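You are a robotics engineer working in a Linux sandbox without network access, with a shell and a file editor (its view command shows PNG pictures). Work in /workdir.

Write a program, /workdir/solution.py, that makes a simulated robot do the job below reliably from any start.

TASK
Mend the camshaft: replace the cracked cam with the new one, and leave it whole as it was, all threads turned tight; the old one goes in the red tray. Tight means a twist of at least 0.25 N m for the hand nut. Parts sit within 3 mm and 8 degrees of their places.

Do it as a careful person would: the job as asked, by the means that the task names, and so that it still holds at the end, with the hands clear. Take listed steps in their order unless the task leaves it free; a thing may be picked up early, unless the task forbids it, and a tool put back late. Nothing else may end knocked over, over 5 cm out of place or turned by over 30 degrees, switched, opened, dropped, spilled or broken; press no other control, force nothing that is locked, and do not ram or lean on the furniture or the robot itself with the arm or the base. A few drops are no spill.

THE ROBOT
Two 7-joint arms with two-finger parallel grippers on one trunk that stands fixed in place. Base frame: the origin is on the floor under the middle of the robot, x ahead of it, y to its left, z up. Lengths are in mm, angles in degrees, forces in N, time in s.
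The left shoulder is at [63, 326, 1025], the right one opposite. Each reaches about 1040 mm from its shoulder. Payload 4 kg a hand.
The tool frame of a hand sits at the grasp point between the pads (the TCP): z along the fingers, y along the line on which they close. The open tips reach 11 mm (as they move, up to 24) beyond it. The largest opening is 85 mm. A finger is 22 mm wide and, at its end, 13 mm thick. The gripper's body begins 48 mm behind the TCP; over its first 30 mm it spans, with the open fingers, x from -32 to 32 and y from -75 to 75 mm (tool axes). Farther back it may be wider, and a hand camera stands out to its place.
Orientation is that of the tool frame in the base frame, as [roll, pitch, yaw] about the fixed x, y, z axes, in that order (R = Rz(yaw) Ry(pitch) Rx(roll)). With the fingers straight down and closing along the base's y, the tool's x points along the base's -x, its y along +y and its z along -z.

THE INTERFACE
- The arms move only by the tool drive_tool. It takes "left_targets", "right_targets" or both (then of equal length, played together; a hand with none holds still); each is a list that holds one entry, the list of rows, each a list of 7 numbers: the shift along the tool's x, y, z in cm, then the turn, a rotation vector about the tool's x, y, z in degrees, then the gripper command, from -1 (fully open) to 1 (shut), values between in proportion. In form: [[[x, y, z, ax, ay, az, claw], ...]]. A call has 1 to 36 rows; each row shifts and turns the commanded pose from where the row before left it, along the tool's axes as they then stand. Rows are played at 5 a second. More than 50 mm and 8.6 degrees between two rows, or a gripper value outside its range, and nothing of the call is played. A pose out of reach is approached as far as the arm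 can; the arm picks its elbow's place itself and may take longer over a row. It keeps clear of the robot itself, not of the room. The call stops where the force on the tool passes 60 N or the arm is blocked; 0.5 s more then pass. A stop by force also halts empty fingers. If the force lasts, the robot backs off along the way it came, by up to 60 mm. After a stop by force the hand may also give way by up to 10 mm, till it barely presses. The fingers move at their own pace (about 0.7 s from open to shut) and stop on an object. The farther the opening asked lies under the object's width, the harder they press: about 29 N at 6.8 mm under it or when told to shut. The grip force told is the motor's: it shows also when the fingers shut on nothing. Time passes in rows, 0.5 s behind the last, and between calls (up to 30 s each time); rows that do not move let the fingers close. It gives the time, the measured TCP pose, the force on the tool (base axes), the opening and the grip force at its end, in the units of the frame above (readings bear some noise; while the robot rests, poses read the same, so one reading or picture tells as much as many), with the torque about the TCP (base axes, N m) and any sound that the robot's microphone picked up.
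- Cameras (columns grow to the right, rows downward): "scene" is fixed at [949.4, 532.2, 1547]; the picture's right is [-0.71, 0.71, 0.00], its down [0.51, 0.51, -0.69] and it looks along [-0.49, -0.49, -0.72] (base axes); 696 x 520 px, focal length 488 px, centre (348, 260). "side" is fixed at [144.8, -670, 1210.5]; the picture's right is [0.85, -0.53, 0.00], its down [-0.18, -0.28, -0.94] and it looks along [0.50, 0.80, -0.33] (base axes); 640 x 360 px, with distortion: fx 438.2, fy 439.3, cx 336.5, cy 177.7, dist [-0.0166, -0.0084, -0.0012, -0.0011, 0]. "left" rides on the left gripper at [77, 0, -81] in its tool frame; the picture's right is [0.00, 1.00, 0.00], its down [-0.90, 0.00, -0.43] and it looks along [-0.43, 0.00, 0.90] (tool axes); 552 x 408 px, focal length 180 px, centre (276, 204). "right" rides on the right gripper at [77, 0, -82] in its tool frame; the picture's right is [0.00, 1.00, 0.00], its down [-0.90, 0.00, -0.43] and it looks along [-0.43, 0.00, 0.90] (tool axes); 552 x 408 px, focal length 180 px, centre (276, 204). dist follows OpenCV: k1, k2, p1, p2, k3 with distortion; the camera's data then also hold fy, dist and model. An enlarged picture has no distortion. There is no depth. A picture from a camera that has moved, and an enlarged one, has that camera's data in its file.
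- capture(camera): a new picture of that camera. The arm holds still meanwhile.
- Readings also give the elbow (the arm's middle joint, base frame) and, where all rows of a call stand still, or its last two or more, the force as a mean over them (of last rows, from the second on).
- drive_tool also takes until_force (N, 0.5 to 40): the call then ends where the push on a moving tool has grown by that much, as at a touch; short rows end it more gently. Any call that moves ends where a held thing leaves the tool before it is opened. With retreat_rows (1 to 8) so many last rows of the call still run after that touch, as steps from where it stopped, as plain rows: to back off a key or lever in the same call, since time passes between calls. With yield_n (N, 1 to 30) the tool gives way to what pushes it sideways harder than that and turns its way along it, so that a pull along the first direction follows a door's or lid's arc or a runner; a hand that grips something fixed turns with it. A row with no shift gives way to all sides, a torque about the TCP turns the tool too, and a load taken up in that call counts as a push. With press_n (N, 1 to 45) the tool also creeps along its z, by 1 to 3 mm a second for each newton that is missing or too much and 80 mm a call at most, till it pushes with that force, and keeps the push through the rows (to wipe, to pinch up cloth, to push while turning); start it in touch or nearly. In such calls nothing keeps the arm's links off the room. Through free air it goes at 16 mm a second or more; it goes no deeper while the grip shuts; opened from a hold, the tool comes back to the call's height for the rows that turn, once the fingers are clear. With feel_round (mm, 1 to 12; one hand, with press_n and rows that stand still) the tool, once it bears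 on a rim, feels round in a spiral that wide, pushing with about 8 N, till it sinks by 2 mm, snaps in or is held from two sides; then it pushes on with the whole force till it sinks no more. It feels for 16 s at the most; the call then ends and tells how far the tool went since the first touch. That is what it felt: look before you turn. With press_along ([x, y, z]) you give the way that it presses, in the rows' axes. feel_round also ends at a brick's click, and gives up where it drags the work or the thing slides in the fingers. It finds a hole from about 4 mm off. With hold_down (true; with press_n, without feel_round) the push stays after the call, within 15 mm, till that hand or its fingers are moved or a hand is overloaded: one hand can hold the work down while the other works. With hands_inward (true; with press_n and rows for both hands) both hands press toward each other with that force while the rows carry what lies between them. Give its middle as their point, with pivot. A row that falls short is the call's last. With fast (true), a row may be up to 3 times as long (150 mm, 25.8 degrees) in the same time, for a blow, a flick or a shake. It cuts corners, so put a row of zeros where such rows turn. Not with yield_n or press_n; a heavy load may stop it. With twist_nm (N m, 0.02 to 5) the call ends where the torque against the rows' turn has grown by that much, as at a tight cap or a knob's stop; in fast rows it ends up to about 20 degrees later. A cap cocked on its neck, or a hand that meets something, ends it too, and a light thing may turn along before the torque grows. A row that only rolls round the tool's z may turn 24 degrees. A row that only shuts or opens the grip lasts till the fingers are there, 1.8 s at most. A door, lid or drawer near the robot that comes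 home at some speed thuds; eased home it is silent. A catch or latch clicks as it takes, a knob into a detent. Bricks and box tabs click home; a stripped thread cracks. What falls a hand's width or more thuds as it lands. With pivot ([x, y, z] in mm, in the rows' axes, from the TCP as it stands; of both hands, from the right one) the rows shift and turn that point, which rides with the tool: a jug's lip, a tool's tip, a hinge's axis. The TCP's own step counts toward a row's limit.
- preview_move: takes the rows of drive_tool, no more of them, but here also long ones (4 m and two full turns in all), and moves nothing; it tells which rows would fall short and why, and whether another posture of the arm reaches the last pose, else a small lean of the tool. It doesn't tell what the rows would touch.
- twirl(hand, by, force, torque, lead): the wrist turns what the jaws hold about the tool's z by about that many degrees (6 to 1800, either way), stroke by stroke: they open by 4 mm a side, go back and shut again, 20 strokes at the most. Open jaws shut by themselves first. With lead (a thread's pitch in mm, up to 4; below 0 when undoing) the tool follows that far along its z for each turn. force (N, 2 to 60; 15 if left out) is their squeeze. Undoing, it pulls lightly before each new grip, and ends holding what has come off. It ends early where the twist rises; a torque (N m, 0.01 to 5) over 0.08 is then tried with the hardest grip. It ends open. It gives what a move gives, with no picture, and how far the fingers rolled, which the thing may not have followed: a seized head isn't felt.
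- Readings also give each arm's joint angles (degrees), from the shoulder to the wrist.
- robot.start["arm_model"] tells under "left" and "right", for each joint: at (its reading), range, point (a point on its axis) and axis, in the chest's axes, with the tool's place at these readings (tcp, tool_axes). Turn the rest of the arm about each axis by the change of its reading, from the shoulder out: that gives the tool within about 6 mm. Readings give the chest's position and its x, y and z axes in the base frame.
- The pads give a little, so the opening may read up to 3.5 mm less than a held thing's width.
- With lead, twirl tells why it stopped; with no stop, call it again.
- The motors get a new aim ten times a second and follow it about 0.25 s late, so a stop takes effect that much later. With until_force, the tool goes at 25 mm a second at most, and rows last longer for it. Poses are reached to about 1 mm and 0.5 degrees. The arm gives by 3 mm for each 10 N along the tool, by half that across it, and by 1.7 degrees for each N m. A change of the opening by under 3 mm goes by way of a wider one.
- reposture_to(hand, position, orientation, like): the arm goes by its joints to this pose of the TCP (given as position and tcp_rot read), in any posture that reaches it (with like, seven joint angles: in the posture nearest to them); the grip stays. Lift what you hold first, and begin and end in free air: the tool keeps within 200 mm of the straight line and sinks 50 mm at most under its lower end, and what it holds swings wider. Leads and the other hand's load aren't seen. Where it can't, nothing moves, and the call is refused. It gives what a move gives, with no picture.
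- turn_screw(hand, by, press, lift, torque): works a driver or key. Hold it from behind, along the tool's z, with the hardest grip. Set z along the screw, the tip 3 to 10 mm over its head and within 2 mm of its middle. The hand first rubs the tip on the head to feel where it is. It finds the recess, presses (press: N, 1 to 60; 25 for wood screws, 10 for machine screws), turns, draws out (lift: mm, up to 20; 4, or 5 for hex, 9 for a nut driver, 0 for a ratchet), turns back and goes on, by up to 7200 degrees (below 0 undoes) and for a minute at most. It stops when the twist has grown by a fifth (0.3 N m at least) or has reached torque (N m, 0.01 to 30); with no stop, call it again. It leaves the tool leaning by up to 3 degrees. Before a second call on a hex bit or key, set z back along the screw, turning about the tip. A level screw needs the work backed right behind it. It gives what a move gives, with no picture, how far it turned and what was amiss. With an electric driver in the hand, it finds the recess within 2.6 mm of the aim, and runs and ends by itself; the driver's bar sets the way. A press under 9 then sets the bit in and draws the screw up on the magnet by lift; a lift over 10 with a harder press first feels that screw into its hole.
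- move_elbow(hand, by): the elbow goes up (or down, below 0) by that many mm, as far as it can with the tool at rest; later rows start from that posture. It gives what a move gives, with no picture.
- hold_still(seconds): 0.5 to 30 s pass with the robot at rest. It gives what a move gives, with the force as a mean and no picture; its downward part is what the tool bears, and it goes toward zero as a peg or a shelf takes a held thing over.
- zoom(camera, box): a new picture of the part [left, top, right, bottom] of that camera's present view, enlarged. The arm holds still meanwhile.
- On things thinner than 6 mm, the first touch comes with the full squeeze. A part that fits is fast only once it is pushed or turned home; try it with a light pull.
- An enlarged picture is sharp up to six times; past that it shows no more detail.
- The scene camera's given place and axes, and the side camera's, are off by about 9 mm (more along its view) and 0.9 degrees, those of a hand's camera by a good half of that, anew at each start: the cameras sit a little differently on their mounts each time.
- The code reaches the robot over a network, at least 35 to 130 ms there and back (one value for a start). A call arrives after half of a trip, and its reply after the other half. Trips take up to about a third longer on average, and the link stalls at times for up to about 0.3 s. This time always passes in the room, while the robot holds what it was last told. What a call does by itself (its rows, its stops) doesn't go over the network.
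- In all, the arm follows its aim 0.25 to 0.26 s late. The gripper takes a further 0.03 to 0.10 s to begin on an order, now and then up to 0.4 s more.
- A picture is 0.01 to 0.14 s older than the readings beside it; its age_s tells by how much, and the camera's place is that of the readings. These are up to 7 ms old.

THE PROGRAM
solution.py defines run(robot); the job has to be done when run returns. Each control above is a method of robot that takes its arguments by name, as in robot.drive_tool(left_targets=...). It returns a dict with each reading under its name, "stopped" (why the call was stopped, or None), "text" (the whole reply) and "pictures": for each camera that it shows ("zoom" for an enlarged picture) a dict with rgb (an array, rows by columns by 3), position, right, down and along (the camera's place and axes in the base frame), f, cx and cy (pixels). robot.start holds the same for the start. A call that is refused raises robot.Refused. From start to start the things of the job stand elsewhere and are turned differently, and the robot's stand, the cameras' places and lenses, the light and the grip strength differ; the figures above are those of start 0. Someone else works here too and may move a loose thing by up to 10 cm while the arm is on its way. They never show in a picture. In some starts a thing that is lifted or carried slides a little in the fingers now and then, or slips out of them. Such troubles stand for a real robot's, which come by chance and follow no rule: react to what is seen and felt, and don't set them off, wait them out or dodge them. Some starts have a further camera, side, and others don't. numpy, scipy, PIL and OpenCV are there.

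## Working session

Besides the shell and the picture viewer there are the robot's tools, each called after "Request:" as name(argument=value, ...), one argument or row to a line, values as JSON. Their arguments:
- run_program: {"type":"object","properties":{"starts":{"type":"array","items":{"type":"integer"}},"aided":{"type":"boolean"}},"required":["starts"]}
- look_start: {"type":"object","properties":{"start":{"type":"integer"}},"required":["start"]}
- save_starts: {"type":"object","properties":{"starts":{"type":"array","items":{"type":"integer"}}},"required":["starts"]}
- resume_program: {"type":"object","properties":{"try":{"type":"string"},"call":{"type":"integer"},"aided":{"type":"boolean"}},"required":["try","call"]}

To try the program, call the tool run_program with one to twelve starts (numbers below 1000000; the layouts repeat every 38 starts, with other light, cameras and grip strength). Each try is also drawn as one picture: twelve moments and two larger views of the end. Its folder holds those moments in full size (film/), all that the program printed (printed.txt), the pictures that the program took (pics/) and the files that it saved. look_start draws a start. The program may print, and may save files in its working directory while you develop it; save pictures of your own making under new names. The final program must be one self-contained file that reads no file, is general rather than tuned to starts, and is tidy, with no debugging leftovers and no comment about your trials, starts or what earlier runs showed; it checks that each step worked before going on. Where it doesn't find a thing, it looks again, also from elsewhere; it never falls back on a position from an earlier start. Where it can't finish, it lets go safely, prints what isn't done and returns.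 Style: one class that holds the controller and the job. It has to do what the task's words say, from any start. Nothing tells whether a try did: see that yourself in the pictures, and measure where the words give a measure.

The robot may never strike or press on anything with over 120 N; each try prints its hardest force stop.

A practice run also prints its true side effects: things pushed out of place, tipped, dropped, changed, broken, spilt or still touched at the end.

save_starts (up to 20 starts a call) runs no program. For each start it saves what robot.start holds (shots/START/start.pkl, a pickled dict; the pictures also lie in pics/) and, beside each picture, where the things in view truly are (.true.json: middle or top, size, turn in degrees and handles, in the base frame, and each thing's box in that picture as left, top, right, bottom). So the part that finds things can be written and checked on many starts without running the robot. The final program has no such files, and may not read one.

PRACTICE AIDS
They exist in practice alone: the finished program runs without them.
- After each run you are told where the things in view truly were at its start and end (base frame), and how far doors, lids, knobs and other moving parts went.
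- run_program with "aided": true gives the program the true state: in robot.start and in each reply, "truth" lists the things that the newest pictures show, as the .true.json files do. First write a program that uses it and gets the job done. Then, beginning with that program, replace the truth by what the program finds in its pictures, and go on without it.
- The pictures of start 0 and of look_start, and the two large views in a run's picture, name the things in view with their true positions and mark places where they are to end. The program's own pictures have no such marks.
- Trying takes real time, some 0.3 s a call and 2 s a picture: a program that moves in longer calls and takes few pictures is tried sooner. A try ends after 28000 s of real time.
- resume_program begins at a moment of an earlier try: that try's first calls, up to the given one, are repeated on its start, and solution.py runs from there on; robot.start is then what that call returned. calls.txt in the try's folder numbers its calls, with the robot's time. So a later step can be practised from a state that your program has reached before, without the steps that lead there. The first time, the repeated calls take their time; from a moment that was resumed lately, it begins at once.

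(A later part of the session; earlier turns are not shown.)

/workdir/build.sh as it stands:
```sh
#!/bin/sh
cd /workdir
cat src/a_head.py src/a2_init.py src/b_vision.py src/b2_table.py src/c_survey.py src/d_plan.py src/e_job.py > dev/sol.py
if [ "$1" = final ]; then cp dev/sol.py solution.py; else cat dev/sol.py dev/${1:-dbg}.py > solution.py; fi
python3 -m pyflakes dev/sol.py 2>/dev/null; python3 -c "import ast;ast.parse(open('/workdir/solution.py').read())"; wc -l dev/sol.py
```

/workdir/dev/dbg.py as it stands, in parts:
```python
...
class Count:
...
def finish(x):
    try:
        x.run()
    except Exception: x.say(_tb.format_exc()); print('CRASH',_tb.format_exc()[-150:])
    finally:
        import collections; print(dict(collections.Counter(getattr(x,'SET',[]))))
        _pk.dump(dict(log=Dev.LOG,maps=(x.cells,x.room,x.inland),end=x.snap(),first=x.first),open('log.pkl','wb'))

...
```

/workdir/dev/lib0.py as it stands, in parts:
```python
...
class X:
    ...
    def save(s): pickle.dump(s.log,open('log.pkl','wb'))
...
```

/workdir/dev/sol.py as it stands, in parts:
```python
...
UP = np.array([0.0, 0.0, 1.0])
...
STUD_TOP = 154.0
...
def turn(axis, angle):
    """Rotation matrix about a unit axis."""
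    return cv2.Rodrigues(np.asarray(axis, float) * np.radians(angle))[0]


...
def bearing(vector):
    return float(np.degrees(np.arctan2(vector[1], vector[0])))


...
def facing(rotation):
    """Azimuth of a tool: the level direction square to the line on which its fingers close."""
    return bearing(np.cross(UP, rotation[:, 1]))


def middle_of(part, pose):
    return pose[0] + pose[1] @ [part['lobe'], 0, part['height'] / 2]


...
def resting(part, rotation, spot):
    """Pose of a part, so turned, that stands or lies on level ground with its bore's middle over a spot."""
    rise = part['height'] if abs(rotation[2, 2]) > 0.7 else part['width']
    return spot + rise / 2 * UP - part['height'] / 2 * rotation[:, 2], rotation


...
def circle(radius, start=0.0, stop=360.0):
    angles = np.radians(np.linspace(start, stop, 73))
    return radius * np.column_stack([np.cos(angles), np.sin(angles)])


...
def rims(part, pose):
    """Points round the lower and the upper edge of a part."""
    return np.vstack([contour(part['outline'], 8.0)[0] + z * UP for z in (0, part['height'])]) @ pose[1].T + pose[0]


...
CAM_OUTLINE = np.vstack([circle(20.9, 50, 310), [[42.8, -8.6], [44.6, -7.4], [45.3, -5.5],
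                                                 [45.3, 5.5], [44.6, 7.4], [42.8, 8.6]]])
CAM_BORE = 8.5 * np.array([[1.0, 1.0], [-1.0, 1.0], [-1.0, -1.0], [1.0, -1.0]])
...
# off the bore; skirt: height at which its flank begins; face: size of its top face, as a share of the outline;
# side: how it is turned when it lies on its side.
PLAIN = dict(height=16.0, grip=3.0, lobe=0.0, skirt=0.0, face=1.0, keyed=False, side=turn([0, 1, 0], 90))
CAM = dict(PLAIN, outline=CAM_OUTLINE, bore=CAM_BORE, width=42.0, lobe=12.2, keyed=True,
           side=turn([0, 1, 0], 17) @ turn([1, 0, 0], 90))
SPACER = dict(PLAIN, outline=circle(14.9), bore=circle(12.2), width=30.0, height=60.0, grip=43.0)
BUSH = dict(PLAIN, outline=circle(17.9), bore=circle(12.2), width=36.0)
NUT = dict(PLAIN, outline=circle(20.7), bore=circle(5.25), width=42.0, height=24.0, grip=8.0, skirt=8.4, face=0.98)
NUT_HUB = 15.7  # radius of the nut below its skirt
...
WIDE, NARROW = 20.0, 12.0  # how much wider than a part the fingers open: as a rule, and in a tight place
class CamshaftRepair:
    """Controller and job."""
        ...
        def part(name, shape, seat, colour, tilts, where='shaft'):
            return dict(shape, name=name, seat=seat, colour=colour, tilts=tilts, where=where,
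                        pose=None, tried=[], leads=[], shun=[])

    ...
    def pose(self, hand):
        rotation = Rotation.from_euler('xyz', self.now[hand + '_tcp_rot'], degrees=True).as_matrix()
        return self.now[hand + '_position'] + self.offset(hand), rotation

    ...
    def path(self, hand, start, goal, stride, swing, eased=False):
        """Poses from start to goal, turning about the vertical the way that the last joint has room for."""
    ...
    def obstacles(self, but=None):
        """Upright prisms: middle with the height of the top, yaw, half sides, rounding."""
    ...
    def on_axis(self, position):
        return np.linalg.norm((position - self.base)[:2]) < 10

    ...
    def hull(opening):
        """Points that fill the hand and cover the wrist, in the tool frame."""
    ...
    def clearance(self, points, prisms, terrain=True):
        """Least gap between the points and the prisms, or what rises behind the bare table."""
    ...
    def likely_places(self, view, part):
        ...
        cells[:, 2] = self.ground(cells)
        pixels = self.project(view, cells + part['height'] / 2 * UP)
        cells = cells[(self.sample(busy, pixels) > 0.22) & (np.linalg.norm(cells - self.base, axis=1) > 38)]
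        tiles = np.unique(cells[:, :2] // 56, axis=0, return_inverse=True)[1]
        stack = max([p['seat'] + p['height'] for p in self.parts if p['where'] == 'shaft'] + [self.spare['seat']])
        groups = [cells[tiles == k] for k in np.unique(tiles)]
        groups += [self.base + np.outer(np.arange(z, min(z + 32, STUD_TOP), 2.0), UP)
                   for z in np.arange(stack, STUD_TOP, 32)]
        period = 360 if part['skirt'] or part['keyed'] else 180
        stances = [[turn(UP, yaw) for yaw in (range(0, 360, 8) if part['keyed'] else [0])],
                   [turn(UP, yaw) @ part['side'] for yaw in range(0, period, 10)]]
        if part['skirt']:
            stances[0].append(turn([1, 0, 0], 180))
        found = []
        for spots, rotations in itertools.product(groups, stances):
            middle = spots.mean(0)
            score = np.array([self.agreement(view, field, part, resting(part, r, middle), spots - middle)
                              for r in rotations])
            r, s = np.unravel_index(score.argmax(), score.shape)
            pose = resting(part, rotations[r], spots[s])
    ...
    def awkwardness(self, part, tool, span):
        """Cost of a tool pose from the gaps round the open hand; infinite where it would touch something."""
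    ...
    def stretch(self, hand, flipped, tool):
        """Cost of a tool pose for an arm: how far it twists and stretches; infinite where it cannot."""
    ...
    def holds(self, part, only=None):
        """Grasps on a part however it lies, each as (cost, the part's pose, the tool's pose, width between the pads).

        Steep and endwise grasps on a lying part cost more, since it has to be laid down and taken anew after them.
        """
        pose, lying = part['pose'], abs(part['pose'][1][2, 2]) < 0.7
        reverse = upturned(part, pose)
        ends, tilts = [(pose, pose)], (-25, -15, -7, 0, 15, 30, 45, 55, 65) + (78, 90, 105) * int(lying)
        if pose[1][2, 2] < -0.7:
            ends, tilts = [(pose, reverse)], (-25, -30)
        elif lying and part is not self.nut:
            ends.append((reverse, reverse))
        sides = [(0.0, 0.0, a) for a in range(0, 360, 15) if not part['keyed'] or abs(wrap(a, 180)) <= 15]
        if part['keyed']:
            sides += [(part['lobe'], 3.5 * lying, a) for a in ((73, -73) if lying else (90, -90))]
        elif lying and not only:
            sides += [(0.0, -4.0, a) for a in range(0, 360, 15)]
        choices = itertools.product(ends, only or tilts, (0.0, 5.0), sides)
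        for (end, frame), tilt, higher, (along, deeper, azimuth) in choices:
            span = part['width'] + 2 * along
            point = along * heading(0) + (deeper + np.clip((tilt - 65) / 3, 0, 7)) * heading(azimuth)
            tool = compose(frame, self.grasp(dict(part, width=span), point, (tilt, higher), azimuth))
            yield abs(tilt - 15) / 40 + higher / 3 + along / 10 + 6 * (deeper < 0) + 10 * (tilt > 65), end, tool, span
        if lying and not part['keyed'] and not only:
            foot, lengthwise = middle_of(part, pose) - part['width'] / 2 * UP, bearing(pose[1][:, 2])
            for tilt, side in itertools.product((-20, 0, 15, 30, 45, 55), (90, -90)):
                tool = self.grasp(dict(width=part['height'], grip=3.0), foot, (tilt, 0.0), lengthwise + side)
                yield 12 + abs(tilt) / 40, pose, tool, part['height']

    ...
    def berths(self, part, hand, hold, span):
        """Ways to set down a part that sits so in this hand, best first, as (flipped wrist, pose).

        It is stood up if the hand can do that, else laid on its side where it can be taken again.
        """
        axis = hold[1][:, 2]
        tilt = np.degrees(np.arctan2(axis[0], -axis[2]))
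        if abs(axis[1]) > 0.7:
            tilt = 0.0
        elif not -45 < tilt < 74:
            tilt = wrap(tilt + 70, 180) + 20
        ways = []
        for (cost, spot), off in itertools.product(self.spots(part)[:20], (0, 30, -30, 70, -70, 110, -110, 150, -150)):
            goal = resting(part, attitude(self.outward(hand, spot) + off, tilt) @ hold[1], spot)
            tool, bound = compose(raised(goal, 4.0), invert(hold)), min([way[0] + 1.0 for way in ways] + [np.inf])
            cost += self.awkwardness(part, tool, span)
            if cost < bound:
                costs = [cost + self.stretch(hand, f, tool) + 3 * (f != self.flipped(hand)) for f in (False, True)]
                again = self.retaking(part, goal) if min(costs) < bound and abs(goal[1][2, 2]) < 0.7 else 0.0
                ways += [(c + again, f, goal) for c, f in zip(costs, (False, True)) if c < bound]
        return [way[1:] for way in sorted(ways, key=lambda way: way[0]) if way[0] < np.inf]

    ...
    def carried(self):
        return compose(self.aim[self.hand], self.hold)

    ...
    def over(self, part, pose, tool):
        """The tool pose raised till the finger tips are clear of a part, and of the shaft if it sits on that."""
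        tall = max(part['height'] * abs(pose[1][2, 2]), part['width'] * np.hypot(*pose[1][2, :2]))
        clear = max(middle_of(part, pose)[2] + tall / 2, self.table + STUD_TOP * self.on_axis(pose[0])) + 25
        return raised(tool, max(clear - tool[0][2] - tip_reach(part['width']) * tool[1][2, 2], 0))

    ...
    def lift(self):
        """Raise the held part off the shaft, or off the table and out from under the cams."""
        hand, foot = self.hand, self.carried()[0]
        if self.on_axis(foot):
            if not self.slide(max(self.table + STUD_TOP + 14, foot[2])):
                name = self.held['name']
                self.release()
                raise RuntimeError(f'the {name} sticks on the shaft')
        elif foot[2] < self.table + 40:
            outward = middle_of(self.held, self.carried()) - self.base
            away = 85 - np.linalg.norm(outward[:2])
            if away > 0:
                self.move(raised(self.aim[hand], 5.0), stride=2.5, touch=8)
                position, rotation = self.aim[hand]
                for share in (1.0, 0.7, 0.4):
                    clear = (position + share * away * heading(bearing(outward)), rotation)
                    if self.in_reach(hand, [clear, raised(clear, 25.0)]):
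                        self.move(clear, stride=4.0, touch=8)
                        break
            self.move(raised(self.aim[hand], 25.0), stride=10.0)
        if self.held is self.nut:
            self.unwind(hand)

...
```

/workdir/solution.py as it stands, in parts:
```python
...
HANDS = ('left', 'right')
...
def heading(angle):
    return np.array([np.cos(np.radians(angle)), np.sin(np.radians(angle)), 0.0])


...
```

View /workdir/dev/m160.png

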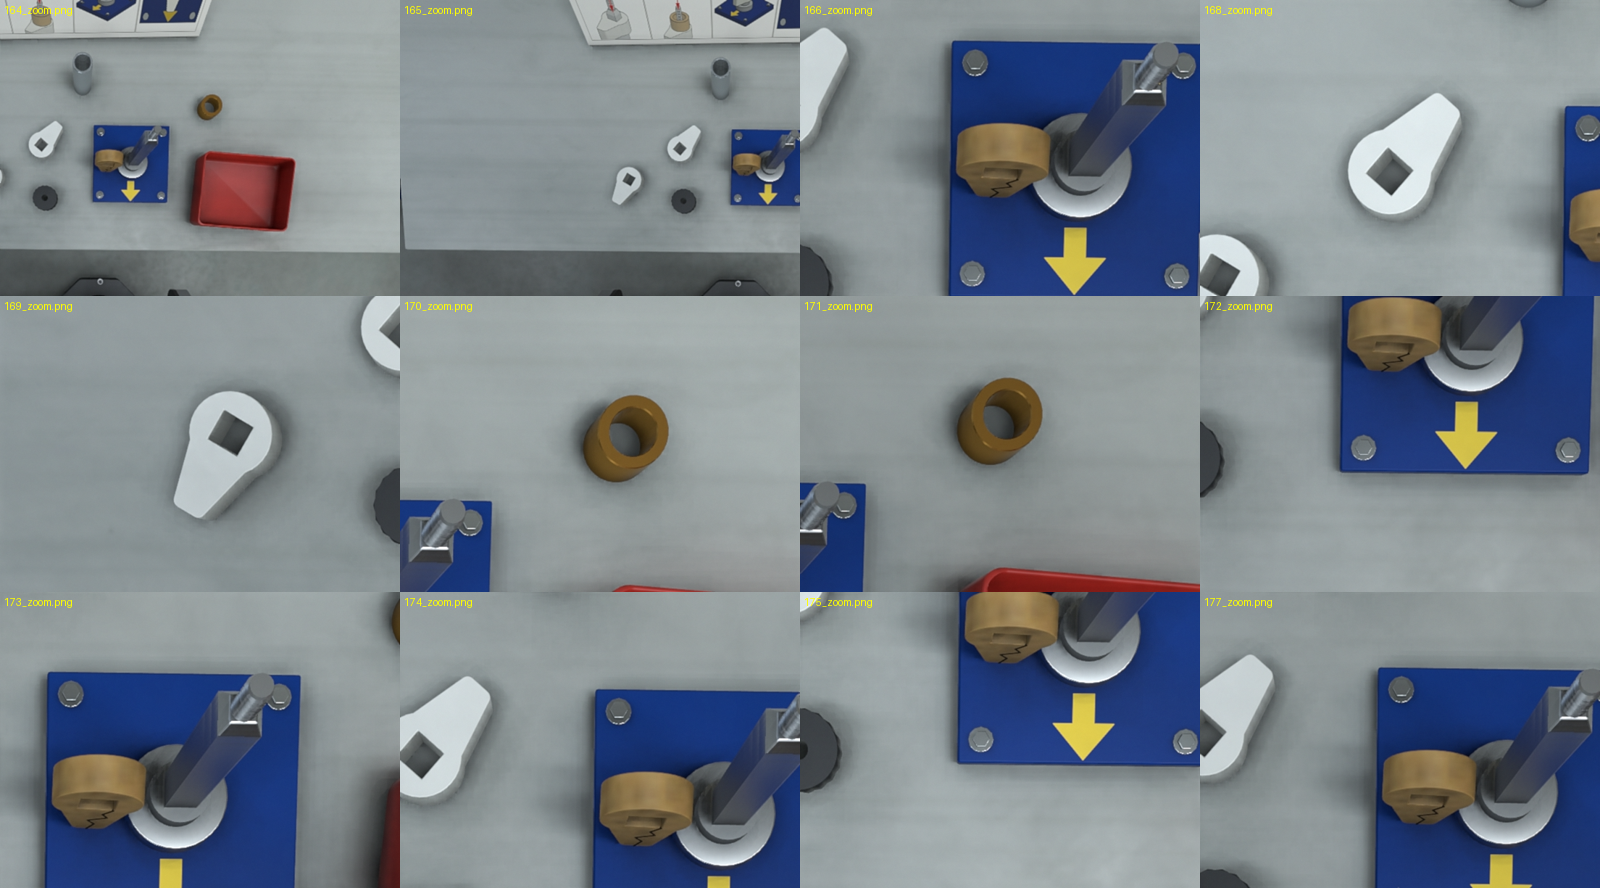

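```bash
cd /workdir && cp -r src src_v4 && cat dev/ed.py | head -30 && python3 - <<'E'
import re
def sub(f,a,b):
    s=open('src/'+f).read(); assert s.count(a)==1,(f,a,s.count(a)); open('src/'+f,'w').write(s.replace(a,b))
import glob
def anysub(a,b):
    hits=[f for f in glob.glob('src/*.py') if a in open(f).read()]
    assert len(hits)==1,(a,hits); sub(hits[0][4:],a,b)
anysub("""    rise = part['height'] if abs(rotation[2, 2]) > 0.7 else part['width']
    return spot + rise / 2 * UP - part['height'] / 2 * rotation[:, 2], rotation""",
"""    rise = part['height'] / 2 if abs(rotation[2, 2]) > 0.7 else -(part['outline'] @ rotation[2, :2]).min()
    return spot + rise * UP - part['height'] / 2 * rotation[:, 2], rotation""")
anysub("""# side: how it is turned when it lies on its side.
PLAIN = dict(height=16.0, grip=3.0, lobe=0.0, skirt=0.0, face=1.0, keyed=False, side=turn([0, 1, 0], 90))
CAM = dict(PLAIN, outline=CAM_OUTLINE, bore=CAM_BORE, width=42.0, lobe=12.2, keyed=True,
           side=turn([0, 1, 0], 17) @ turn([1, 0, 0], 90))""",
"""# sides: the ways it can rest with its bore level, each with the yaw after which it looks the same again.
ON_END, ON_FLANK = turn([0, 1, 0], 90), turn([0, 1, 0], 17) @ turn([1, 0, 0], 90)
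PLAIN = dict(height=16.0, grip=3.0, lobe=0.0, skirt=0.0, face=1.0, keyed=False, sides=[(ON_END, 180)])
CAM = dict(PLAIN, outline=CAM_OUTLINE, bore=CAM_BORE, width=42.0, lobe=12.2, keyed=True,
           sides=[(ON_FLANK, 360), (ON_END, 180)])""")
anysub("""NUT = dict(PLAIN, outline=circle(20.7), bore=circle(5.25), width=42.0, height=24.0, grip=8.0, skirt=8.4, face=0.98)""",
"""NUT = dict(PLAIN, outline=circle(20.7), bore=circle(5.25), width=42.0, height=24.0, grip=8.0, skirt=8.4, face=0.98,
           sides=[(ON_END, 360)])""")
anysub("""        period = 360 if part['skirt'] or part['keyed'] else 180
        stances = [[turn(UP, yaw) for yaw in (range(0, 360, 8) if part['keyed'] else [0])],
                   [turn(UP, yaw) @ part['side'] for yaw in range(0, period, 10)]]
""","""        stances = [[turn(UP, yaw) for yaw in (range(0, 360, 8) if part['keyed'] else [0])]]
        stances += [[turn(UP, yaw) @ side for yaw in range(0, period, 10)] for side, period in part['sides']]
""")
anysub("""        if lying and not part['keyed'] and not only:
            foot, lengthwise = middle_of(part, pose) - part['width'] / 2 * UP, bearing(pose[1][:, 2])
""","""        if lying and not only and (not part['keyed'] or pose[1][2, 0] < -0.8):
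            foot = pose[0] + part['height'] / 2 * pose[1][:, 2] - part['width'] / 2 * UP
            lengthwise = bearing(pose[1][:, 2])
""")
anysub("""        It is stood up if the hand can do that, else laid on its side where it can be taken again.
""","""        It is set flat if the hand can do that, else on its side, or a cam on its nose, where it can be taken again.
""")
anysub("""        if abs(axis[1]) > 0.7:
            tilt = 0.0
""","""        if abs(axis[1]) > 0.7:
            tilt = part['keyed'] * np.degrees(np.arctan2(-hold[1][0, 0], hold[1][2, 0]))
""")
anysub("""        tall = max(part['height'] * abs(pose[1][2, 2]), part['width'] * np.hypot(*pose[1][2, :2]))
        clear = max(middle_of(part, pose)[2] + tall / 2, self.table + STUD_TOP * self.on_axis(pose[0])) + 25
""","""        clear = max(rims(part, pose)[:, 2].max(), self.table + STUD_TOP * self.on_axis(pose[0])) + 25
""")
anysub("""        elif foot[2] < self.table + 40:
""","""        elif rims(self.held, self.carried())[:, 2].min() < self.table + 40:
""")
E
grep -n "'side'" src/*.py; cat src/a_head.py src/a2_init.py src/b_vision.py src/b2_table.py src/c_survey.py src/d_plan.py src/e_job.py > dev/sol.py; diff dev/final_034.py dev/sol.py; ls shots | tr '\n' ' '
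```

```text
def sub(path, old, new, n=1):
    path='/workdir/src/'+path
    s=open(path).read(); assert s.count(old)>=1, (path, old); assert n is None or s.count(old)==n,(path,old,s.count(old)); open(path,'w').write(s.replace(old,new))
def block(path, start, end, new):
    path='/workdir/src/'+path
    s=open(path).read(); i=s.index(start); j=len(s) if end is None else s.index(end,i+1); open(path,'w').write(s[:i]+new+s[j:])
91,92c91,92
<     rise = part['height'] if abs(rotation[2, 2]) > 0.7 else part['width']
<     return spot + rise / 2 * UP - part['height'] / 2 * rotation[:, 2], rotation
---
>     rise = part['height'] / 2 if abs(rotation[2, 2]) > 0.7 else -(part['outline'] @ rotation[2, :2]).min()
>     return spot + rise * UP - part['height'] / 2 * rotation[:, 2], rotation
141,142c141,143
< # side: how it is turned when it lies on its side.
< PLAIN = dict(height=16.0, grip=3.0, lobe=0.0, skirt=0.0, face=1.0, keyed=False, side=turn([0, 1, 0], 90))
---
> # sides: the ways it can rest with its bore level, each with the yaw after which it looks the same again.
> ON_END, ON_FLANK = turn([0, 1, 0], 90), turn([0, 1, 0], 17) @ turn([1, 0, 0], 90)
> PLAIN = dict(height=16.0, grip=3.0, lobe=0.0, skirt=0.0, face=1.0, keyed=False, sides=[(ON_END, 180)])
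144c145
<            side=turn([0, 1, 0], 17) @ turn([1, 0, 0], 90))
---
>            sides=[(ON_FLANK, 360), (ON_END, 180)])
147c148,149
< NUT = dict(PLAIN, outline=circle(20.7), bore=circle(5.25), width=42.0, height=24.0, grip=8.0, skirt=8.4, face=0.98)
---
> NUT = dict(PLAIN, outline=circle(20.7), bore=circle(5.25), width=42.0, height=24.0, grip=8.0, skirt=8.4, face=0.98,
>            sides=[(ON_END, 360)])
781,783c783,784
<         period = 360 if part['skirt'] or part['keyed'] else 180
<         stances = [[turn(UP, yaw) for yaw in (range(0, 360, 8) if part['keyed'] else [0])],
<                    [turn(UP, yaw) @ part['side'] for yaw in range(0, period, 10)]]
---
>         stances = [[turn(UP, yaw) for yaw in (range(0, 360, 8) if part['keyed'] else [0])]]
>         stances += [[turn(UP, yaw) @ side for yaw in range(0, period, 10)] for side, period in part['sides']]
1185,1186c1186,1188
<         if lying and not part['keyed'] and not only:
<             foot, lengthwise = middle_of(part, pose) - part['width'] / 2 * UP, bearing(pose[1][:, 2])
---
>         if lying and not only and (not part['keyed'] or pose[1][2, 0] < -0.8):
>             foot = pose[0] + part['height'] / 2 * pose[1][:, 2] - part['width'] / 2 * UP
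>             lengthwise = bearing(pose[1][:, 2])
1216c1218
<         It is stood up if the hand can do that, else laid on its side where it can be taken again.
---
>         It is set flat if the hand can do that, else on its side, or a cam on its nose, where it can be taken again.
1221c1223
<             tilt = 0.0
---
>             tilt = part['keyed'] * np.degrees(np.arctan2(-hold[1][0, 0], hold[1][2, 0]))
1298,1299c1300
<         tall = max(part['height'] * abs(pose[1][2, 2]), part['width'] * np.hypot(*pose[1][2, :2]))
<         clear = max(middle_of(part, pose)[2] + tall / 2, self.table + STUD_TOP * self.on_axis(pose[0])) + 25
---
>         clear = max(rims(part, pose)[:, 2].max(), self.table + STUD_TOP * self.on_axis(pose[0])) + 25
1345c1346
<         elif foot[2] < self.table + 40:
---
>         elif rims(self.held, self.carried())[:, 2].min() < self.table + 40:
0 1 10 11 12 13 14 15 16 17 18 19 2 20 21 22 23 24 25 26 27 28 29 3 30 31 32 33 34 35 36 37 4 5 6 7 8 9 
```

Request:
save_starts(
  starts=[160],
)

```text
shots/160: start.pkl, pics/000_scene.true.json, pics/000_right.true.json, pics/000_left.true.json, pics/000_side.true.json
```

```bash
cd /workdir && cat > dev/res160.py <<'E'

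def run(robot):
    st=_pk.load(open('/workdir/shots/160/start.pkl','rb'))
    c=Count(robot); c.start=st
    x=Dev(c); x.SET=[]
    x.now.update({k:v for k,v in robot.start.items() if k!='pictures'}); x.aim={h:x.pose(h) for h in HANDS}
    for p,(mx,my,yaw) in ((x.nut,(524,146,0)),(x.bush,(682,-132,0)),(x.spacer,(717,85,0)),(x.cam,(550,246,153))):
        p.update(where='table',pose=(np.array([mx,my,740.])-p['lobe']*heading(yaw),turn(UP,yaw)))
    x.cracked['where']=None; x.tight=False
    finish(x)
E
./build.sh && cat dev/res160.py >> solution.py; sed -n 126,141p runs/035_start160/calls.txt; python3 -c "
import pickle; d=pickle.load(open('shots/160/start.pkl','rb')); print(d.keys())"; cat shots/160/pics/000_scene.true.json | head -60
```

```text
1567 dev/sol.py
126 534.0 s drive_tool
127 535.1 s hold_still
128 542.9 s drive_tool
129 543.9 s drive_tool
130 546.2 s drive_tool
131 548.0 s drive_tool
132 548.4 s preview_move
133 550.2 s drive_tool
134 550.3 s preview_move
135 554.3 s drive_tool
136 558.3 s reposture_to
137 558.4 s preview_move
138 560.4 s drive_tool
139 561.8 s drive_tool
140 561.9 s zoom
141 562.0 s zoom
dict_keys(['stopped', 'text', 'time', 'left_position', 'left_tcp_rot', 'left_force', 'left_ft_torque', 'left_opening', 'left_finger_force', 'left_joint angles', 'left_elbow', 'right_position', 'right_tcp_rot', 'right_force', 'right_ft_torque', 'right_opening', 'right_finger_force', 'right_joint angles', 'right_elbow', 'chest position', 'chest axes', 'pictures', 'arm_model'])
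{"time_s": 0.0, "things": [{"name": "cam", "centre": [623.0, 145.0, 748.0], "size": [42.0, 66.0, 16.0], "yaw": 49.0, "tilt": 0, "foot_top_z": [740.0, 756.0], "box": [325, 234, 367, 258]}, {"name": "spacer tube", "centre": [585.0, 0.0, 816.0], "size": [30.0, 30.0, 60.0], "yaw": -90.0, "tilt": 0, "foot_top_z": [786.0, 846.0], "box": [372, 259, 395, 294]}, {"name": "cam", "centre": [573.0, 0.0, 854.0], "size": [42.0, 66.0, 16.0], "yaw": -90.0, "tilt": 0, "foot_top_z": [846.0, 862.0], "box": [352, 237, 401, 266]}, {"name": "bearing bush", "centre": [585.0, 0.0, 870.0], "size": [36.0, 36.0, 16.0], "yaw": -90.0, "tilt": 0, "foot_top_z": [862.0, 878.0], "box": [371, 230, 399, 250]}, {"name": "hand nut", "centre": [585.0, 0.0, 890.0], "size": [42.0, 42.0, 24.0], "yaw": -90.0, "tilt": 0, "foot_top_z": [878.0, 902.0], "box": [369, 207, 402, 239]}, {"name": "cracked cam", "centre": [573.0, 0.0, 778.0], "size": [42.0, 66.0, 16.0], "yaw": -90.0, "tilt": 0, "foot_top_z": [770.0, 786.0], "box": [352, 280, 398, 311]}, {"name": "worn tray", "top": [536.0, -185.0, 744.0], "size": [144.0, 114.0], "yaw": -94.0}, {"name": "red tray", "centre": [536.0, -185.0, 757.0], "size": [150.0, 120.0, 35.0], "yaw": -94.0, "tilt": 0, "foot_top_z": [740.0, 775.0], "box": [367, 340, 520, 478]}]}
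```

Request:
resume_program(
  try="035_start160",
  call=139,
)

```text
start 160: the program ran to its end; ended at 2017 s after 336 calls; force stops 0; side effects: none; picture: runs/037_start160/film.png
truly, at the start (base frame, mm): cam middle [623.0, 145.0, 748.0], turned 49.0 degrees; spacer tube middle [585.0, 0.0, 816.0], turned -90.0 degrees; cam middle [573.0, 0.0, 854.0], turned -90.0 degrees; bearing bush middle [585.0, 0.0, 870.0], turned -90.0 degrees; hand nut middle [585.0, 0.0, 890.0], turned -90.0 degrees; cracked cam middle [573.0, 0.0, 778.0], turned -90.0 degrees; worn tray top [536.0, -185.0, 744.0], turned -94.0 degrees; red tray middle [536.0, -185.0, 757.0], turned -94.0 degrees
truly, at the end (base frame, mm): cam middle [623.0, 145.0, 748.0], turned 49.0 degrees; spacer tube middle [717.0, 84.0, 770.0], turned -77.0 degrees; cam middle [549.0, 247.0, 748.0], turned -120.0 degrees; bearing bush middle [681.0, -131.0, 748.0], turned -95.0 degrees; hand nut middle [524.0, 146.0, 752.0], turned 89.0 degrees; cracked cam middle [638.0, 0.0, 758.0], turned -171.0 degrees; worn tray top [536.0, -185.0, 744.0], turned -94.0 degrees
Not done: the cracked cam is not in the tray.
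Not done: the new cam is not on the shaft.
Not done: the spacer tube is not on the shaft.
Not done: the upper cam is not on the shaft.
Not done: the bearing bush is not on the shaft.
Not done: the hand nut is not on the shaft.
Not done: the hand nut is not tight.
{'neither hand can get at the cracked cam': 16}
```

```bash
cd /workdir; cp dev/final_034.py solution.py; cut -c1-230 runs/037_start160/trace.txt | head -120
```

```text
[560 #1] engage left False True
[580 #14] cal left [585.6   1.8 739.6] -180.0 [ 3.1  0.9  6.6  0.3  0.4 -0.6] [144. 152. 153.]
[587 #17] engage right False True
[608 #30] cal right [585.1   0.8 739.4] -180.0 [ 5.6  3.4 -0.9  0.6  0.5 -0.3] [137. 148. 149.]
[608 #31] engage right False True
[614 #35] overlook (0,) 2
[614 #35] tray (array([ -48., -184.,    0.]), 90)
[614 #36] sight new cam None q 0.65 [ 28.4 153.   -0. ] shift [ 0.4  1.  -0. ] axis [-0.0, -0.0, 1.0]
[614 #37] engage right False True
[651 #41] overlook (0.0, False) 2
[651 #42] sight cracked cam None q 0.68 [50.  11.9 11.7] shift [-2.  -0.1  3.7] axis [-0.01, -0.01, 1.0]
[651 #42] == rescue cracked cam [50.  11.9 11.7] axis [-0.01, -0.01, 1.0]
[651 #43] engage right False True
[651 #43] pick cracked cam z [0.01, 0.01, -1.0] az -170 66.4
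[702 #47] sight cracked cam astray q 0.0 [50.5 11.7 11.6] shift [ 0.4 -0.2 -0.1] axis [-0.01, -0.01, 1.0]
[702 #47] picked False 78.2 0.1 [15.9, 66.8, -43.2, 48.4, 40.5, 75.5, 141.9]
[716 #53] engage left False True
[722 #57] overlook (np.float64(7.142337946985118), False) 2
[722 #58] sight cracked cam None q 0.65 [50.9 12.2 10.7] shift [-1.1  0.2  2.7] axis [-0.01, 0.0, 1.0]
[722 #59] sight cracked cam None q 0.29 [  86.7 -128.2   45.3] shift [ 0.5 -7.  -0. ] axis [-0.68, 0.73, -0.0]
[722 #60] sight cracked cam None q 0.45 [60.5 13.1 19.6] shift [ 0.6 -0.3 -9.3] axis [-0.73, -0.06, 0.68]
[722 #61] sight cracked cam None q 0.32 [33.5 10.1 53.3] shift [-2.6 -0.5 -0. ] axis [1.0, 0.06, -0.0]
[722 #62] sight cracked cam None q 0.29 [ 27.3 -24.6  53.3] shift [ 0.5  1.5 -0. ] axis [0.56, 0.83, 0.0]
[722 #63] sight cracked cam None q 0.0 [ 35.8 160.8  11.2] shift [ 2.6  2.7 -9.7] axis [-0.56, -0.59, 0.58]
[722 #64] sight cracked cam None q 0.0 [ -80.2 -125.    49.3] shift [ 7.9  0.4 -0. ] axis [-1.0, 0.07, 0.0]
[722 #65] sight cracked cam None q 0.24 [  90.9 -123.8   20.9] shift [ 0.1 -1.9 -0. ] axis [0.57, -0.82, -0.0]
[722 #66] sight cracked cam None q 0.0 [-51.3 -16.8  31. ] shift [12.7 23.2  2.1] axis [-0.99, -0.0, -0.1]
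[722 #67] sight cracked cam None q 0.0 [-51.6  40.8  32.7] shift [0.4 0.8 3.8] axis [-0.99, 0.0, -0.1]
[722 #67] == rescue cracked cam [50.9 12.2 10.7] axis [-0.01, 0.0, 1.0]
[722 #67] EXC RuntimeError('neither hand can get at the cracked cam') 
[722 #68] engage left False True
[795 #72] overlook (np.float64(7.286391193732786), False) 2
[795 #73] sight cracked cam None q 0.66 [50.3 12.5 11.3] shift [-1.7  0.5  3.3] axis [-0.01, -0.0, 1.0]
[795 #74] sight cracked cam None q 0.0 [  89.6 -127.7   45.3] shift [ 3.5 -6.6 -0. ] axis [-0.77, 0.64, -0.0]
[795 #75] sight cracked cam None q 0.3 [59.5 19.3 28.9] shift [-0.4  5.9 -0. ] axis [-0.98, -0.17, -0.0]
[795 #76] sight cracked cam None q 0.32 [36.9 11.1 53.3] shift [ 3.8 -0.9 -0. ] axis [0.89, 0.45, 0.0]
[795 #77] sight cracked cam None q 0.28 [ 27.8 -23.7  53.3] shift [ 0.9  2.4 -0. ] axis [0.63, 0.78, 0.0]
[795 #78] sight cracked cam None q 0.0 [ 35.5 160.9  11.4] shift [ 2.3  2.8 -9.5] axis [-0.56, -0.59, 0.58]
[795 #79] sight cracked cam None q 0.0 [-51.7  41.2  31.6] shift [0.3 1.2 2.7] axis [-0.99, 0.0, -0.1]
[795 #80] sight cracked cam None q 0.0 [-67.5 -39.5  28.5] shift [ 0.5  0.5 -0.4] axis [0.99, 0.0, 0.1]
[795 #81] sight cracked cam None q 0.25 [  90.8 -123.9   20.9] shift [-0.1 -2.  -0. ] axis [0.63, -0.78, 0.0]
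[795 #82] sight cracked cam None q 0.0 [ -81.2 -125.3   49.3] shift [-5.   0.1  0. ] axis [-0.99, 0.15, -0.0]
[795 #82] == rescue cracked cam [50.3 12.5 11.3] axis [-0.01, -0.0, 1.0]
[795 #82] EXC RuntimeError('neither hand can get at the cracked cam') 
[795 #83] engage left False True
[873 #87] overlook (np.float64(7.458748906585437), False) 2
[873 #88] sight cracked cam None q 0.66 [50.3 12.4 11.2] shift [-1.7  0.4  3.2] axis [-0.01, -0.0, 1.0]
[873 #89] sight cracked cam None q 0.0 [  89.7 -127.8   45.3] shift [ 3.6 -6.7 -0. ] axis [-0.75, 0.66, -0.0]
[873 #90] sight cracked cam None q 0.48 [60.1 13.2 17.6] shift [  0.3  -0.2 -11.3] axis [-0.71, -0.06, 0.7]
[873 #91] sight cracked cam None q 0.0 [25.8  8.  50.8] shift [-12.   -2.8  -2.5] axis [0.91, 0.18, 0.38]
[873 #92] sight cracked cam None q 0.38 [46.2 -7.7 53.9] shift [19.3 18.4  0.6] axis [-0.91, -0.34, -0.24]
[873 #93] sight cracked cam None q 0.0 [ 35.6 160.7  11.7] shift [ 2.4  2.6 -9.2] axis [-0.57, -0.6, 0.57]
[873 #94] sight cracked cam None q 0.0 [ -81.1 -125.4   49.3] shift [-5. -0.  0.] axis [-0.99, 0.16, -0.0]
[873 #95] sight cracked cam None q 0.0 [-51.5 -17.7  29.8] shift [ 0.5 -1.7  0.9] axis [-0.99, -0.0, -0.1]
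[873 #96] sight cracked cam None q 0.0 [-51.6  41.   30.9] shift [0.4 1.  2. ] axis [-0.99, 0.0, -0.1]
[873 #97] sight cracked cam None q 0.0 [-4.9 -0.2 36. ] shift [-4.9 -0.2 -0. ] axis [-0.0, -0.0, 1.0]
[873 #97] == rescue cracked cam [50.3 12.4 11.2] axis [-0.01, -0.0, 1.0]
[873 #97] EXC RuntimeError('neither hand can get at the cracked cam') 
[873 #98] engage left False True
[947 #102] overlook (np.float64(7.4011982048912595), False) 2
[947 #103] sight cracked cam None q 0.65 [50.3 12.4 11.2] shift [-1.7  0.4  3.2] axis [-0.01, -0.01, 1.0]
[947 #104] sight cracked cam None q 0.25 [  87.  -120.1   45.3] shift [ 0.9  1.1 -0. ] axis [-0.78, 0.62, -0.0]
[947 #105] sight cracked cam None q 0.4 [60.2 13.3 20.9] shift [ 0.3 -0.1 -8. ] axis [-0.75, -0.07, 0.66]
[947 #106] sight cracked cam None q 0.25 [33.4 11.5 53.3] shift [-4.5  0.6  0. ] axis [0.88, 0.48, 0.0]
[947 #107] sight cracked cam None q 0.0 [ 35.8 160.9  10.7] shift [  2.6   2.8 -10.2] axis [-0.56, -0.59, 0.58]
[947 #108] sight cracked cam None q 0.37 [46.2 -7.7 54. ] shift [19.3 18.4  0.7] axis [-0.91, -0.34, -0.24]
[947 #109] sight cracked cam None q 0.0 [ -81.1 -125.4   49.3] shift [-5.  0.  0.] axis [-0.99, 0.16, -0.0]
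[947 #110] sight cracked cam None q 0.24 [  90.7 -123.9   20.9] shift [-0.2 -2.   0. ] axis [0.57, -0.82, -0.0]
[947 #111] sight cracked cam None q 0.0 [-67.5 -39.5  29.5] shift [0.5 0.5 0.6] axis [0.99, 0.0, 0.1]
[947 #112] sight cracked cam None q 0.0 [-11.    5.4  34.6] shift [-11.    5.4   4.6] axis [0.4, -0.31, 0.86]
[947 #112] == rescue cracked cam [50.3 12.4 11.2] axis [-0.01, -0.01, 1.0]
[947 #112] EXC RuntimeError('neither hand can get at the cracked cam') 
[947 #113] engage left False True
[1021 #117] overlook (np.float64(7.400987614614136), False) 2
[1021 #118] sight cracked cam None q 0.66 [50.8 12.  11.2] shift [-1.2  0.   3.2] axis [-0.01, 0.0, 1.0]
[1021 #119] sight cracked cam None q 0.28 [  87.1 -119.9   45.3] shift [ 0.9  1.2 -0. ] axis [-0.8, 0.6, -0.0]
[1021 #120] sight cracked cam None q 0.45 [60.6 13.  17.7] shift [  0.7  -0.4 -11.2] axis [-0.71, -0.05, 0.7]
[1021 #121] sight cracked cam None q 0.26 [32.4 15.8 53.3] shift [-2.3  3.3  0. ] axis [-0.3, 0.95, 0.0]
[1021 #122] sight cracked cam None q 0.29 [33.1  9.9 53.3] shift [-3.  -0.7 -0. ] axis [1.0, 0.05, -0.0]
[1021 #123] sight cracked cam None q 0.4 [46.8 -8.3 53.8] shift [19.9 17.9  0.5] axis [-0.92, -0.31, -0.25]
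[1021 #124] sight cracked cam None q 0.0 [ 35.8 160.6  12. ] shift [ 2.7  2.4 -8.9] axis [-0.56, -0.6, 0.57]
[1021 #125] sight cracked cam None q 0.0 [ -96.4 -124.4   49.3] shift [-20.3   1.   -0. ] axis [1.0, -0.05, 0.0]
[1021 #126] sight cracked cam None q 0.24 [  87.2 -119.2   20.9] shift [-3.7  2.7  0. ] axis [0.73, -0.69, -0.0]
[1021 #127] sight cracked cam None q 0.0 [-67.2 -39.9  28.1] shift [-3.2  0.1 -0.8] axis [0.99, -0.0, 0.11]
[1021 #127] == rescue cracked cam [50.8 12.  11.2] axis [-0.01, 0.0, 1.0]
[1021 #127] EXC RuntimeError('neither hand can get at the cracked cam') 
[1021 #128] engage left False True
[1081 #132] overlook (np.float64(7.211980886302431), False) 2
[1081 #133] sight cracked cam None q 0.66 [50.4 12.4 11. ] shift [-1.6  0.4  3. ] axis [-0.01, 0.0, 1.0]
[1081 #134] sight cracked cam None q 0.0 [  89.6 -127.8   45.3] shift [ 3.5 -6.6 -0. ] axis [-0.75, 0.66, -0.0]
[1081 #135] sight cracked cam None q 0.31 [59.5 19.3 28.9] shift [-0.3  5.9 -0. ] axis [-0.98, -0.18, -0.0]
[1081 #136] sight cracked cam None q 0.25 [33.2 11.2 53.3] shift [ 0.2 -0.8  0. ] axis [0.85, 0.52, -0.0]
[1081 #137] sight cracked cam None q 0.0 [ 35.5 160.9  11.7] shift [ 2.3  2.8 -9.2] axis [-0.56, -0.6, 0.57]
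[1081 #138] sight cracked cam None q 0.0 [-52.   41.   32.6] shift [0.  1.  3.7] axis [-0.99, 0.0, -0.11]
[1081 #139] sight cracked cam None q 0.4 [46.2 -7.6 53.7] shift [19.4 18.6  0.4] axis [-0.91, -0.34, -0.24]
[1081 #140] sight cracked cam None q 0.0 [-67.4 -39.8  27. ] shift [ 0.6  0.2 -1.9] axis [0.99, -0.0, 0.11]
[1081 #141] sight cracked cam None q 0.23 [  90.7 -123.7   20.9] shift [-0.2 -1.8 -0. ] axis [0.62, -0.78, 0.0]
[1081 #142] sight cracked cam None q 0.0 [ -87.9 -124.2   49.3] shift [0.2 1.2 0. ] axis [-1.0, -0.03, -0.0]
[1081 #142] == rescue cracked cam [50.4 12.4 11. ] axis [-0.01, 0.0, 1.0]
[1081 #142] EXC RuntimeError('neither hand can get at the cracked cam') 
[1081 #143] engage left False True
[1141 #147] overlook (np.float64(7.422264010609052), False) 2
[1141 #148] sight cracked cam None q 0.66 [50.5 12.6 11.3] shift [-1.5  0.6  3.3] axis [-0.01, -0.0, 1.0]
[1141 #149] sight cracked cam None q 0.28 [  86.  -123.3   45.3] shift [-0.2 -2.2 -0. ] axis [-0.76, 0.65, -0.0]
[1141 #150] sight cracked cam None q 0.42 [60.7 13.4 19.8] shift [ 0.8 -0.  -9.1] axis [-0.74, -0.05, 0.67]
[1141 #151] sight cracked cam None q 0.32 [34.6 12.6 53.6] shift [-0.3 -1.3  0.3] axis [0.68, 0.73, 0.04]
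[1141 #152] sight cracked cam None q 0.36 [46.8 -7.5 54.5] shift [19.9 18.6  1.2] axis [-0.92, -0.29, -0.25]
[1141 #153] sight cracked cam None q 0.0 [ 35.8 161.2  11.2] shift [ 2.7  3.1 -9.7] axis [-0.56, -0.6, 0.57]
[1141 #154] sight cracked cam None q 0.24 [  87.  -118.8   20.9] shift [-3.9  3.1 -0. ] axis [0.73, -0.69, -0.0]
[1141 #155] sight cracked cam None q 0.0 [ -81.  -125.2   49.3] shift [-4.9  0.2  0. ] axis [-0.99, 0.15, -0.0]
[1141 #156] sight cracked cam None q 0.0 [-1.  -0.3 36. ] shift [-1.  -0.3 -0. ] axis [-0.0, -0.0, 1.0]
[1141 #157] sight cracked cam None q 0.0 [-51.4  41.4  30.2] shift [ 0.6 -6.6  1.3] axis [-0.99, 0.0, -0.11]
[1141 #157] == rescue cracked cam [50.5 12.6 11.3] axis [-0.01, -0.0, 1.0]
[1141 #157] EXC RuntimeError('neither hand can get at the cracked cam') 
[1141 #158] engage left False True
[1206 #162] overlook (np.float64(7.519154583411822), False) 2
[1206 #163] sight cracked cam None q 0.66 [50.4 11.9 11. ] shift [-1.6 -0.1  3. ] axis [-0.01, 0.01, 1.0]
[1206 #164] sight cracked cam None q 0.27 [  86.8 -120.2   45.3] shift [ 0.7  1.  -0. ] axis [-0.79, 0.62, -0.0]
[1206 #165] sight cracked cam None q 0.49 [60.1 12.8 17.5] shift [  0.2  -0.6 -11.3] axis [-0.71, -0.05, 0.7]
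[1206 #166] sight cracked cam None q 0.32 [33.2  9.9 53.3] shift [-2.9 -0.7 -0. ] axis [0.99, 0.11, -0.0]
```

View /workdir/runs/037_start160/film.png

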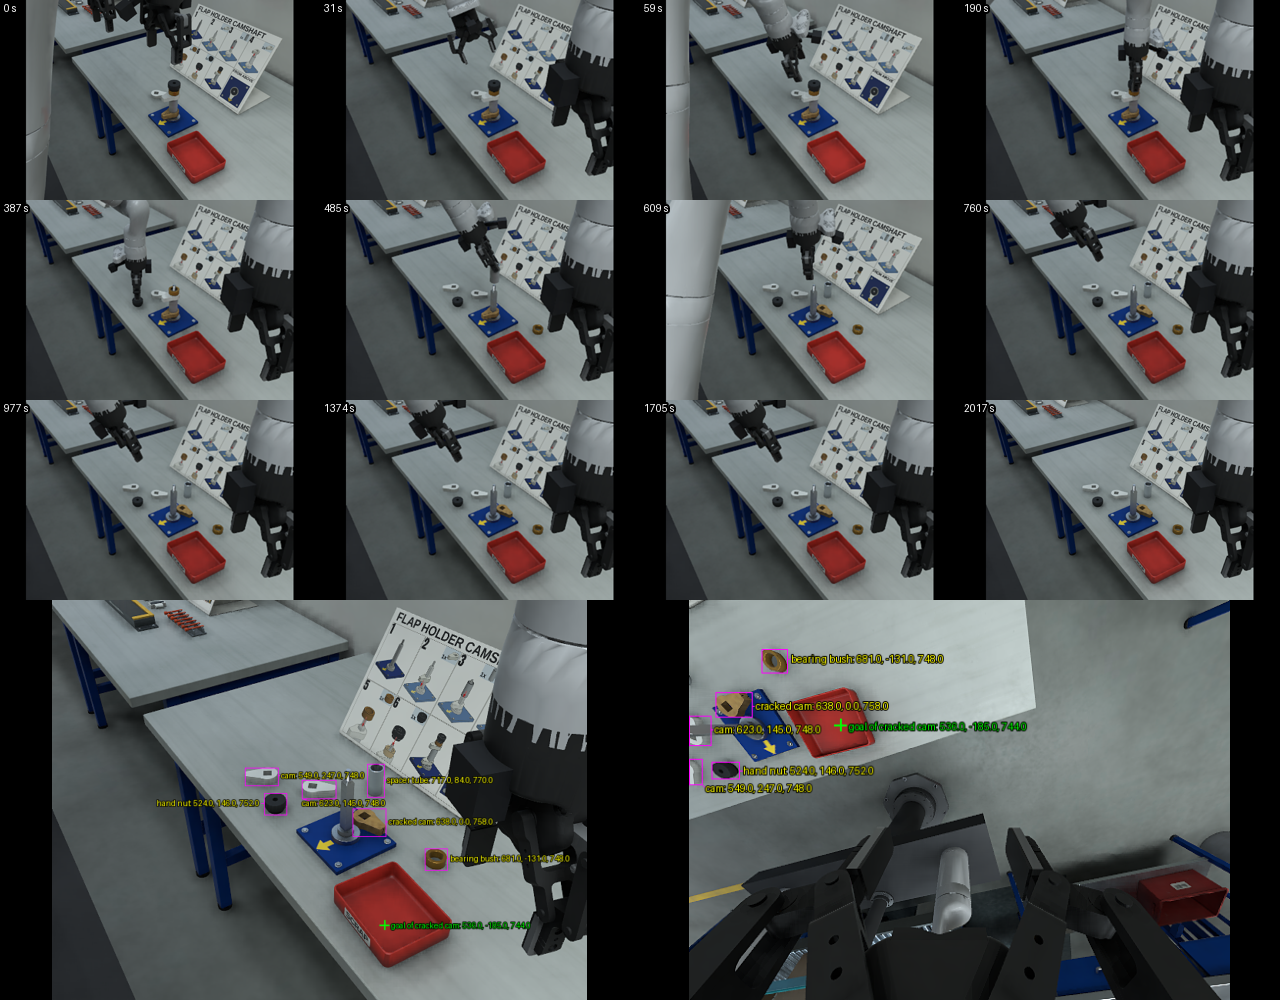

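```bash
cd /workdir && nproc && cat > dev/u1.py <<'E'
import sys,pickle,time; sys.path.insert(0,'dev')
from sol import *
from PIL import Image
np.set_printoptions(precision=1,suppress=True,linewidth=200)
D=pickle.load(open('runs/037_start160/log.pkl','rb'))
def state(n):
    st=[e[2] for e in D['log'] if e[0]=='state' and e[1]==n][0]
    x=CamshaftRepair.__new__(CamshaftRepair); x.__dict__.update(pickle.loads(pickle.dumps(st))); x.cells,x.room,x.inland=D['maps']; x.first=D['first']; return x
if __name__=='__main__':
    for n in (42,67):
        x=state(n); p=x.cracked
        print(n,p['pose'][0]-x.base,bearing(p['pose'][1][:,0]),p['where'])
        t=time.time()
        for c,end,tool,span in x.holds(p):
            if tool[1][2,2]<-0.35 and abs(tool[1][2,1])<0.45:
                pts=x.hull(span+NARROW)@tool[1].T+tool[0]
                pr=x.obstacles(but=p)
                g=x.clearance(pts,pr); g2=x.clearance(pts,pr,terrain=False)
                if g2>-3: print('  ',round(c,1),tool[1][:,2].round(2).tolist(),round(facing(tool[1])),span,round(g,1),round(g2,1),x.awkwardness(p,tool,span),[round(x.stretch(h,f,tool),1) for h in HANDS for f in (False,True)])
        print(time.time()-t)
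    v=[e for e in D['log'] if e[0]=='rest' and e[1]==47][0][2]
    o=[e for e in D['log'] if e[0]=='over' and e[1]==41][0][2]
    Image.fromarray(np.hstack([cv2.resize(i['rgb'],(552,408)) for i in (v,o[0],o[1])])).save('dev/m.png')
E
python3 dev/u1.py
```

```text
2
42 [50.  11.9 11.7] -80.23751639206486 astray
   2.2 [-0.41, -0.06, -0.91] 10 66.4 5.9 5.9 0.0 [inf, inf, inf, inf]
   3.9 [-0.41, -0.06, -0.91] 10 66.4 10.1 10.1 0.0 [inf, inf, inf, inf]
   2.0 [-0.25, -0.03, -0.97] 10 66.4 6.1 6.1 3.078835230977338 [inf, inf, inf, inf]
   3.6 [-0.25, -0.03, -0.97] 10 66.4 7.3 7.3 3.1051078648672408 [inf, inf, inf, inf]
   1.6 [0.01, 0.01, -1.0] -170 66.4 0.9 0.9 inf [np.float64(3.5), inf, np.float64(2.9), inf]
   3.3 [0.01, 0.01, -1.0] -170 66.4 3.4 3.4 5.7560611306877645 [np.float64(3.5), inf, np.float64(2.9), inf]
   1.2 [-0.25, -0.03, -0.97] -170 66.4 -2.8 -2.8 inf [inf, inf, inf, inf]
   2.9 [-0.25, -0.03, -0.97] -170 66.4 -2.9 -2.9 inf [inf, inf, inf, inf]
   1.6 [-0.49, -0.08, -0.87] -170 66.4 1.0 1.0 inf [inf, inf, inf, inf]
   3.3 [-0.49, -0.08, -0.87] -170 66.4 4.3 4.3 5.101729058661173 [inf, inf, inf, inf]
   2.0 [-0.69, -0.11, -0.71] -170 66.4 -90.9 4.4 inf [inf, inf, inf, inf]
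   3.6 [-0.69, -0.11, -0.71] -170 66.4 -85.9 9.4 inf [inf, inf, inf, inf]
   2.2 [-0.8, -0.13, -0.58] -170 66.4 -157.8 4.0 inf [inf, inf, inf, inf]
   3.9 [-0.8, -0.13, -0.58] -170 66.4 -152.8 9.0 inf [inf, inf, inf, inf]
   2.5 [-0.89, -0.15, -0.43] -170 66.4 -206.0 -1.3 inf [inf, inf, inf, inf]
   4.1 [-0.89, -0.15, -0.43] -170 66.4 -201.0 3.2 inf [inf, inf, inf, inf]
1.7998263835906982
67 [50.9 12.2 10.7] -80.77607897786555 astray
   2.2 [-0.41, -0.07, -0.91] 9 66.4 4.3 4.3 0.0 [inf, inf, inf, inf]
   3.9 [-0.41, -0.07, -0.91] 9 66.4 9.3 9.3 0.0 [inf, inf, inf, inf]
   2.0 [-0.24, -0.05, -0.97] 9 66.4 4.5 4.5 2.9373064172832692 [inf, inf, inf, inf]
   3.6 [-0.24, -0.05, -0.97] 9 66.4 7.5 7.5 2.980802834238716 [inf, inf, inf, inf]
   1.6 [0.01, -0.0, -1.0] -171 66.4 1.2 1.2 inf [np.float64(2.6), inf, np.float64(3.7), inf]
   3.3 [0.01, -0.0, -1.0] -171 66.4 2.3 2.3 inf [np.float64(2.6), inf, np.float64(3.7), inf]
   1.2 [-0.24, -0.05, -0.97] -171 66.4 -2.6 -2.6 inf [inf, inf, inf, inf]
   2.9 [-0.24, -0.05, -0.97] -171 66.4 -0.4 -0.4 inf [inf, inf, inf, inf]
   1.6 [-0.48, -0.08, -0.87] -171 66.4 2.8 2.8 inf [inf, inf, inf, inf]
   3.3 [-0.48, -0.08, -0.87] -171 66.4 3.2 3.2 5.891814280266392 [inf, inf, inf, inf]
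   2.0 [-0.69, -0.12, -0.72] -171 66.4 -90.7 3.7 inf [inf, inf, inf, inf]
   3.6 [-0.69, -0.12, -0.72] -171 66.4 -85.7 8.7 inf [inf, inf, inf, inf]
   2.2 [-0.8, -0.13, -0.58] -171 66.4 -157.8 3.2 inf [inf, inf, inf, inf]
   3.9 [-0.8, -0.13, -0.58] -171 66.4 -152.8 8.2 inf [inf, inf, inf, inf]
   2.5 [-0.89, -0.15, -0.43] -171 66.4 -206.1 -2.9 inf [inf, inf, inf, inf]
   4.1 [-0.89, -0.15, -0.43] -171 66.4 -201.1 1.9 inf [inf, inf, inf, inf]
1.706597089767456
```

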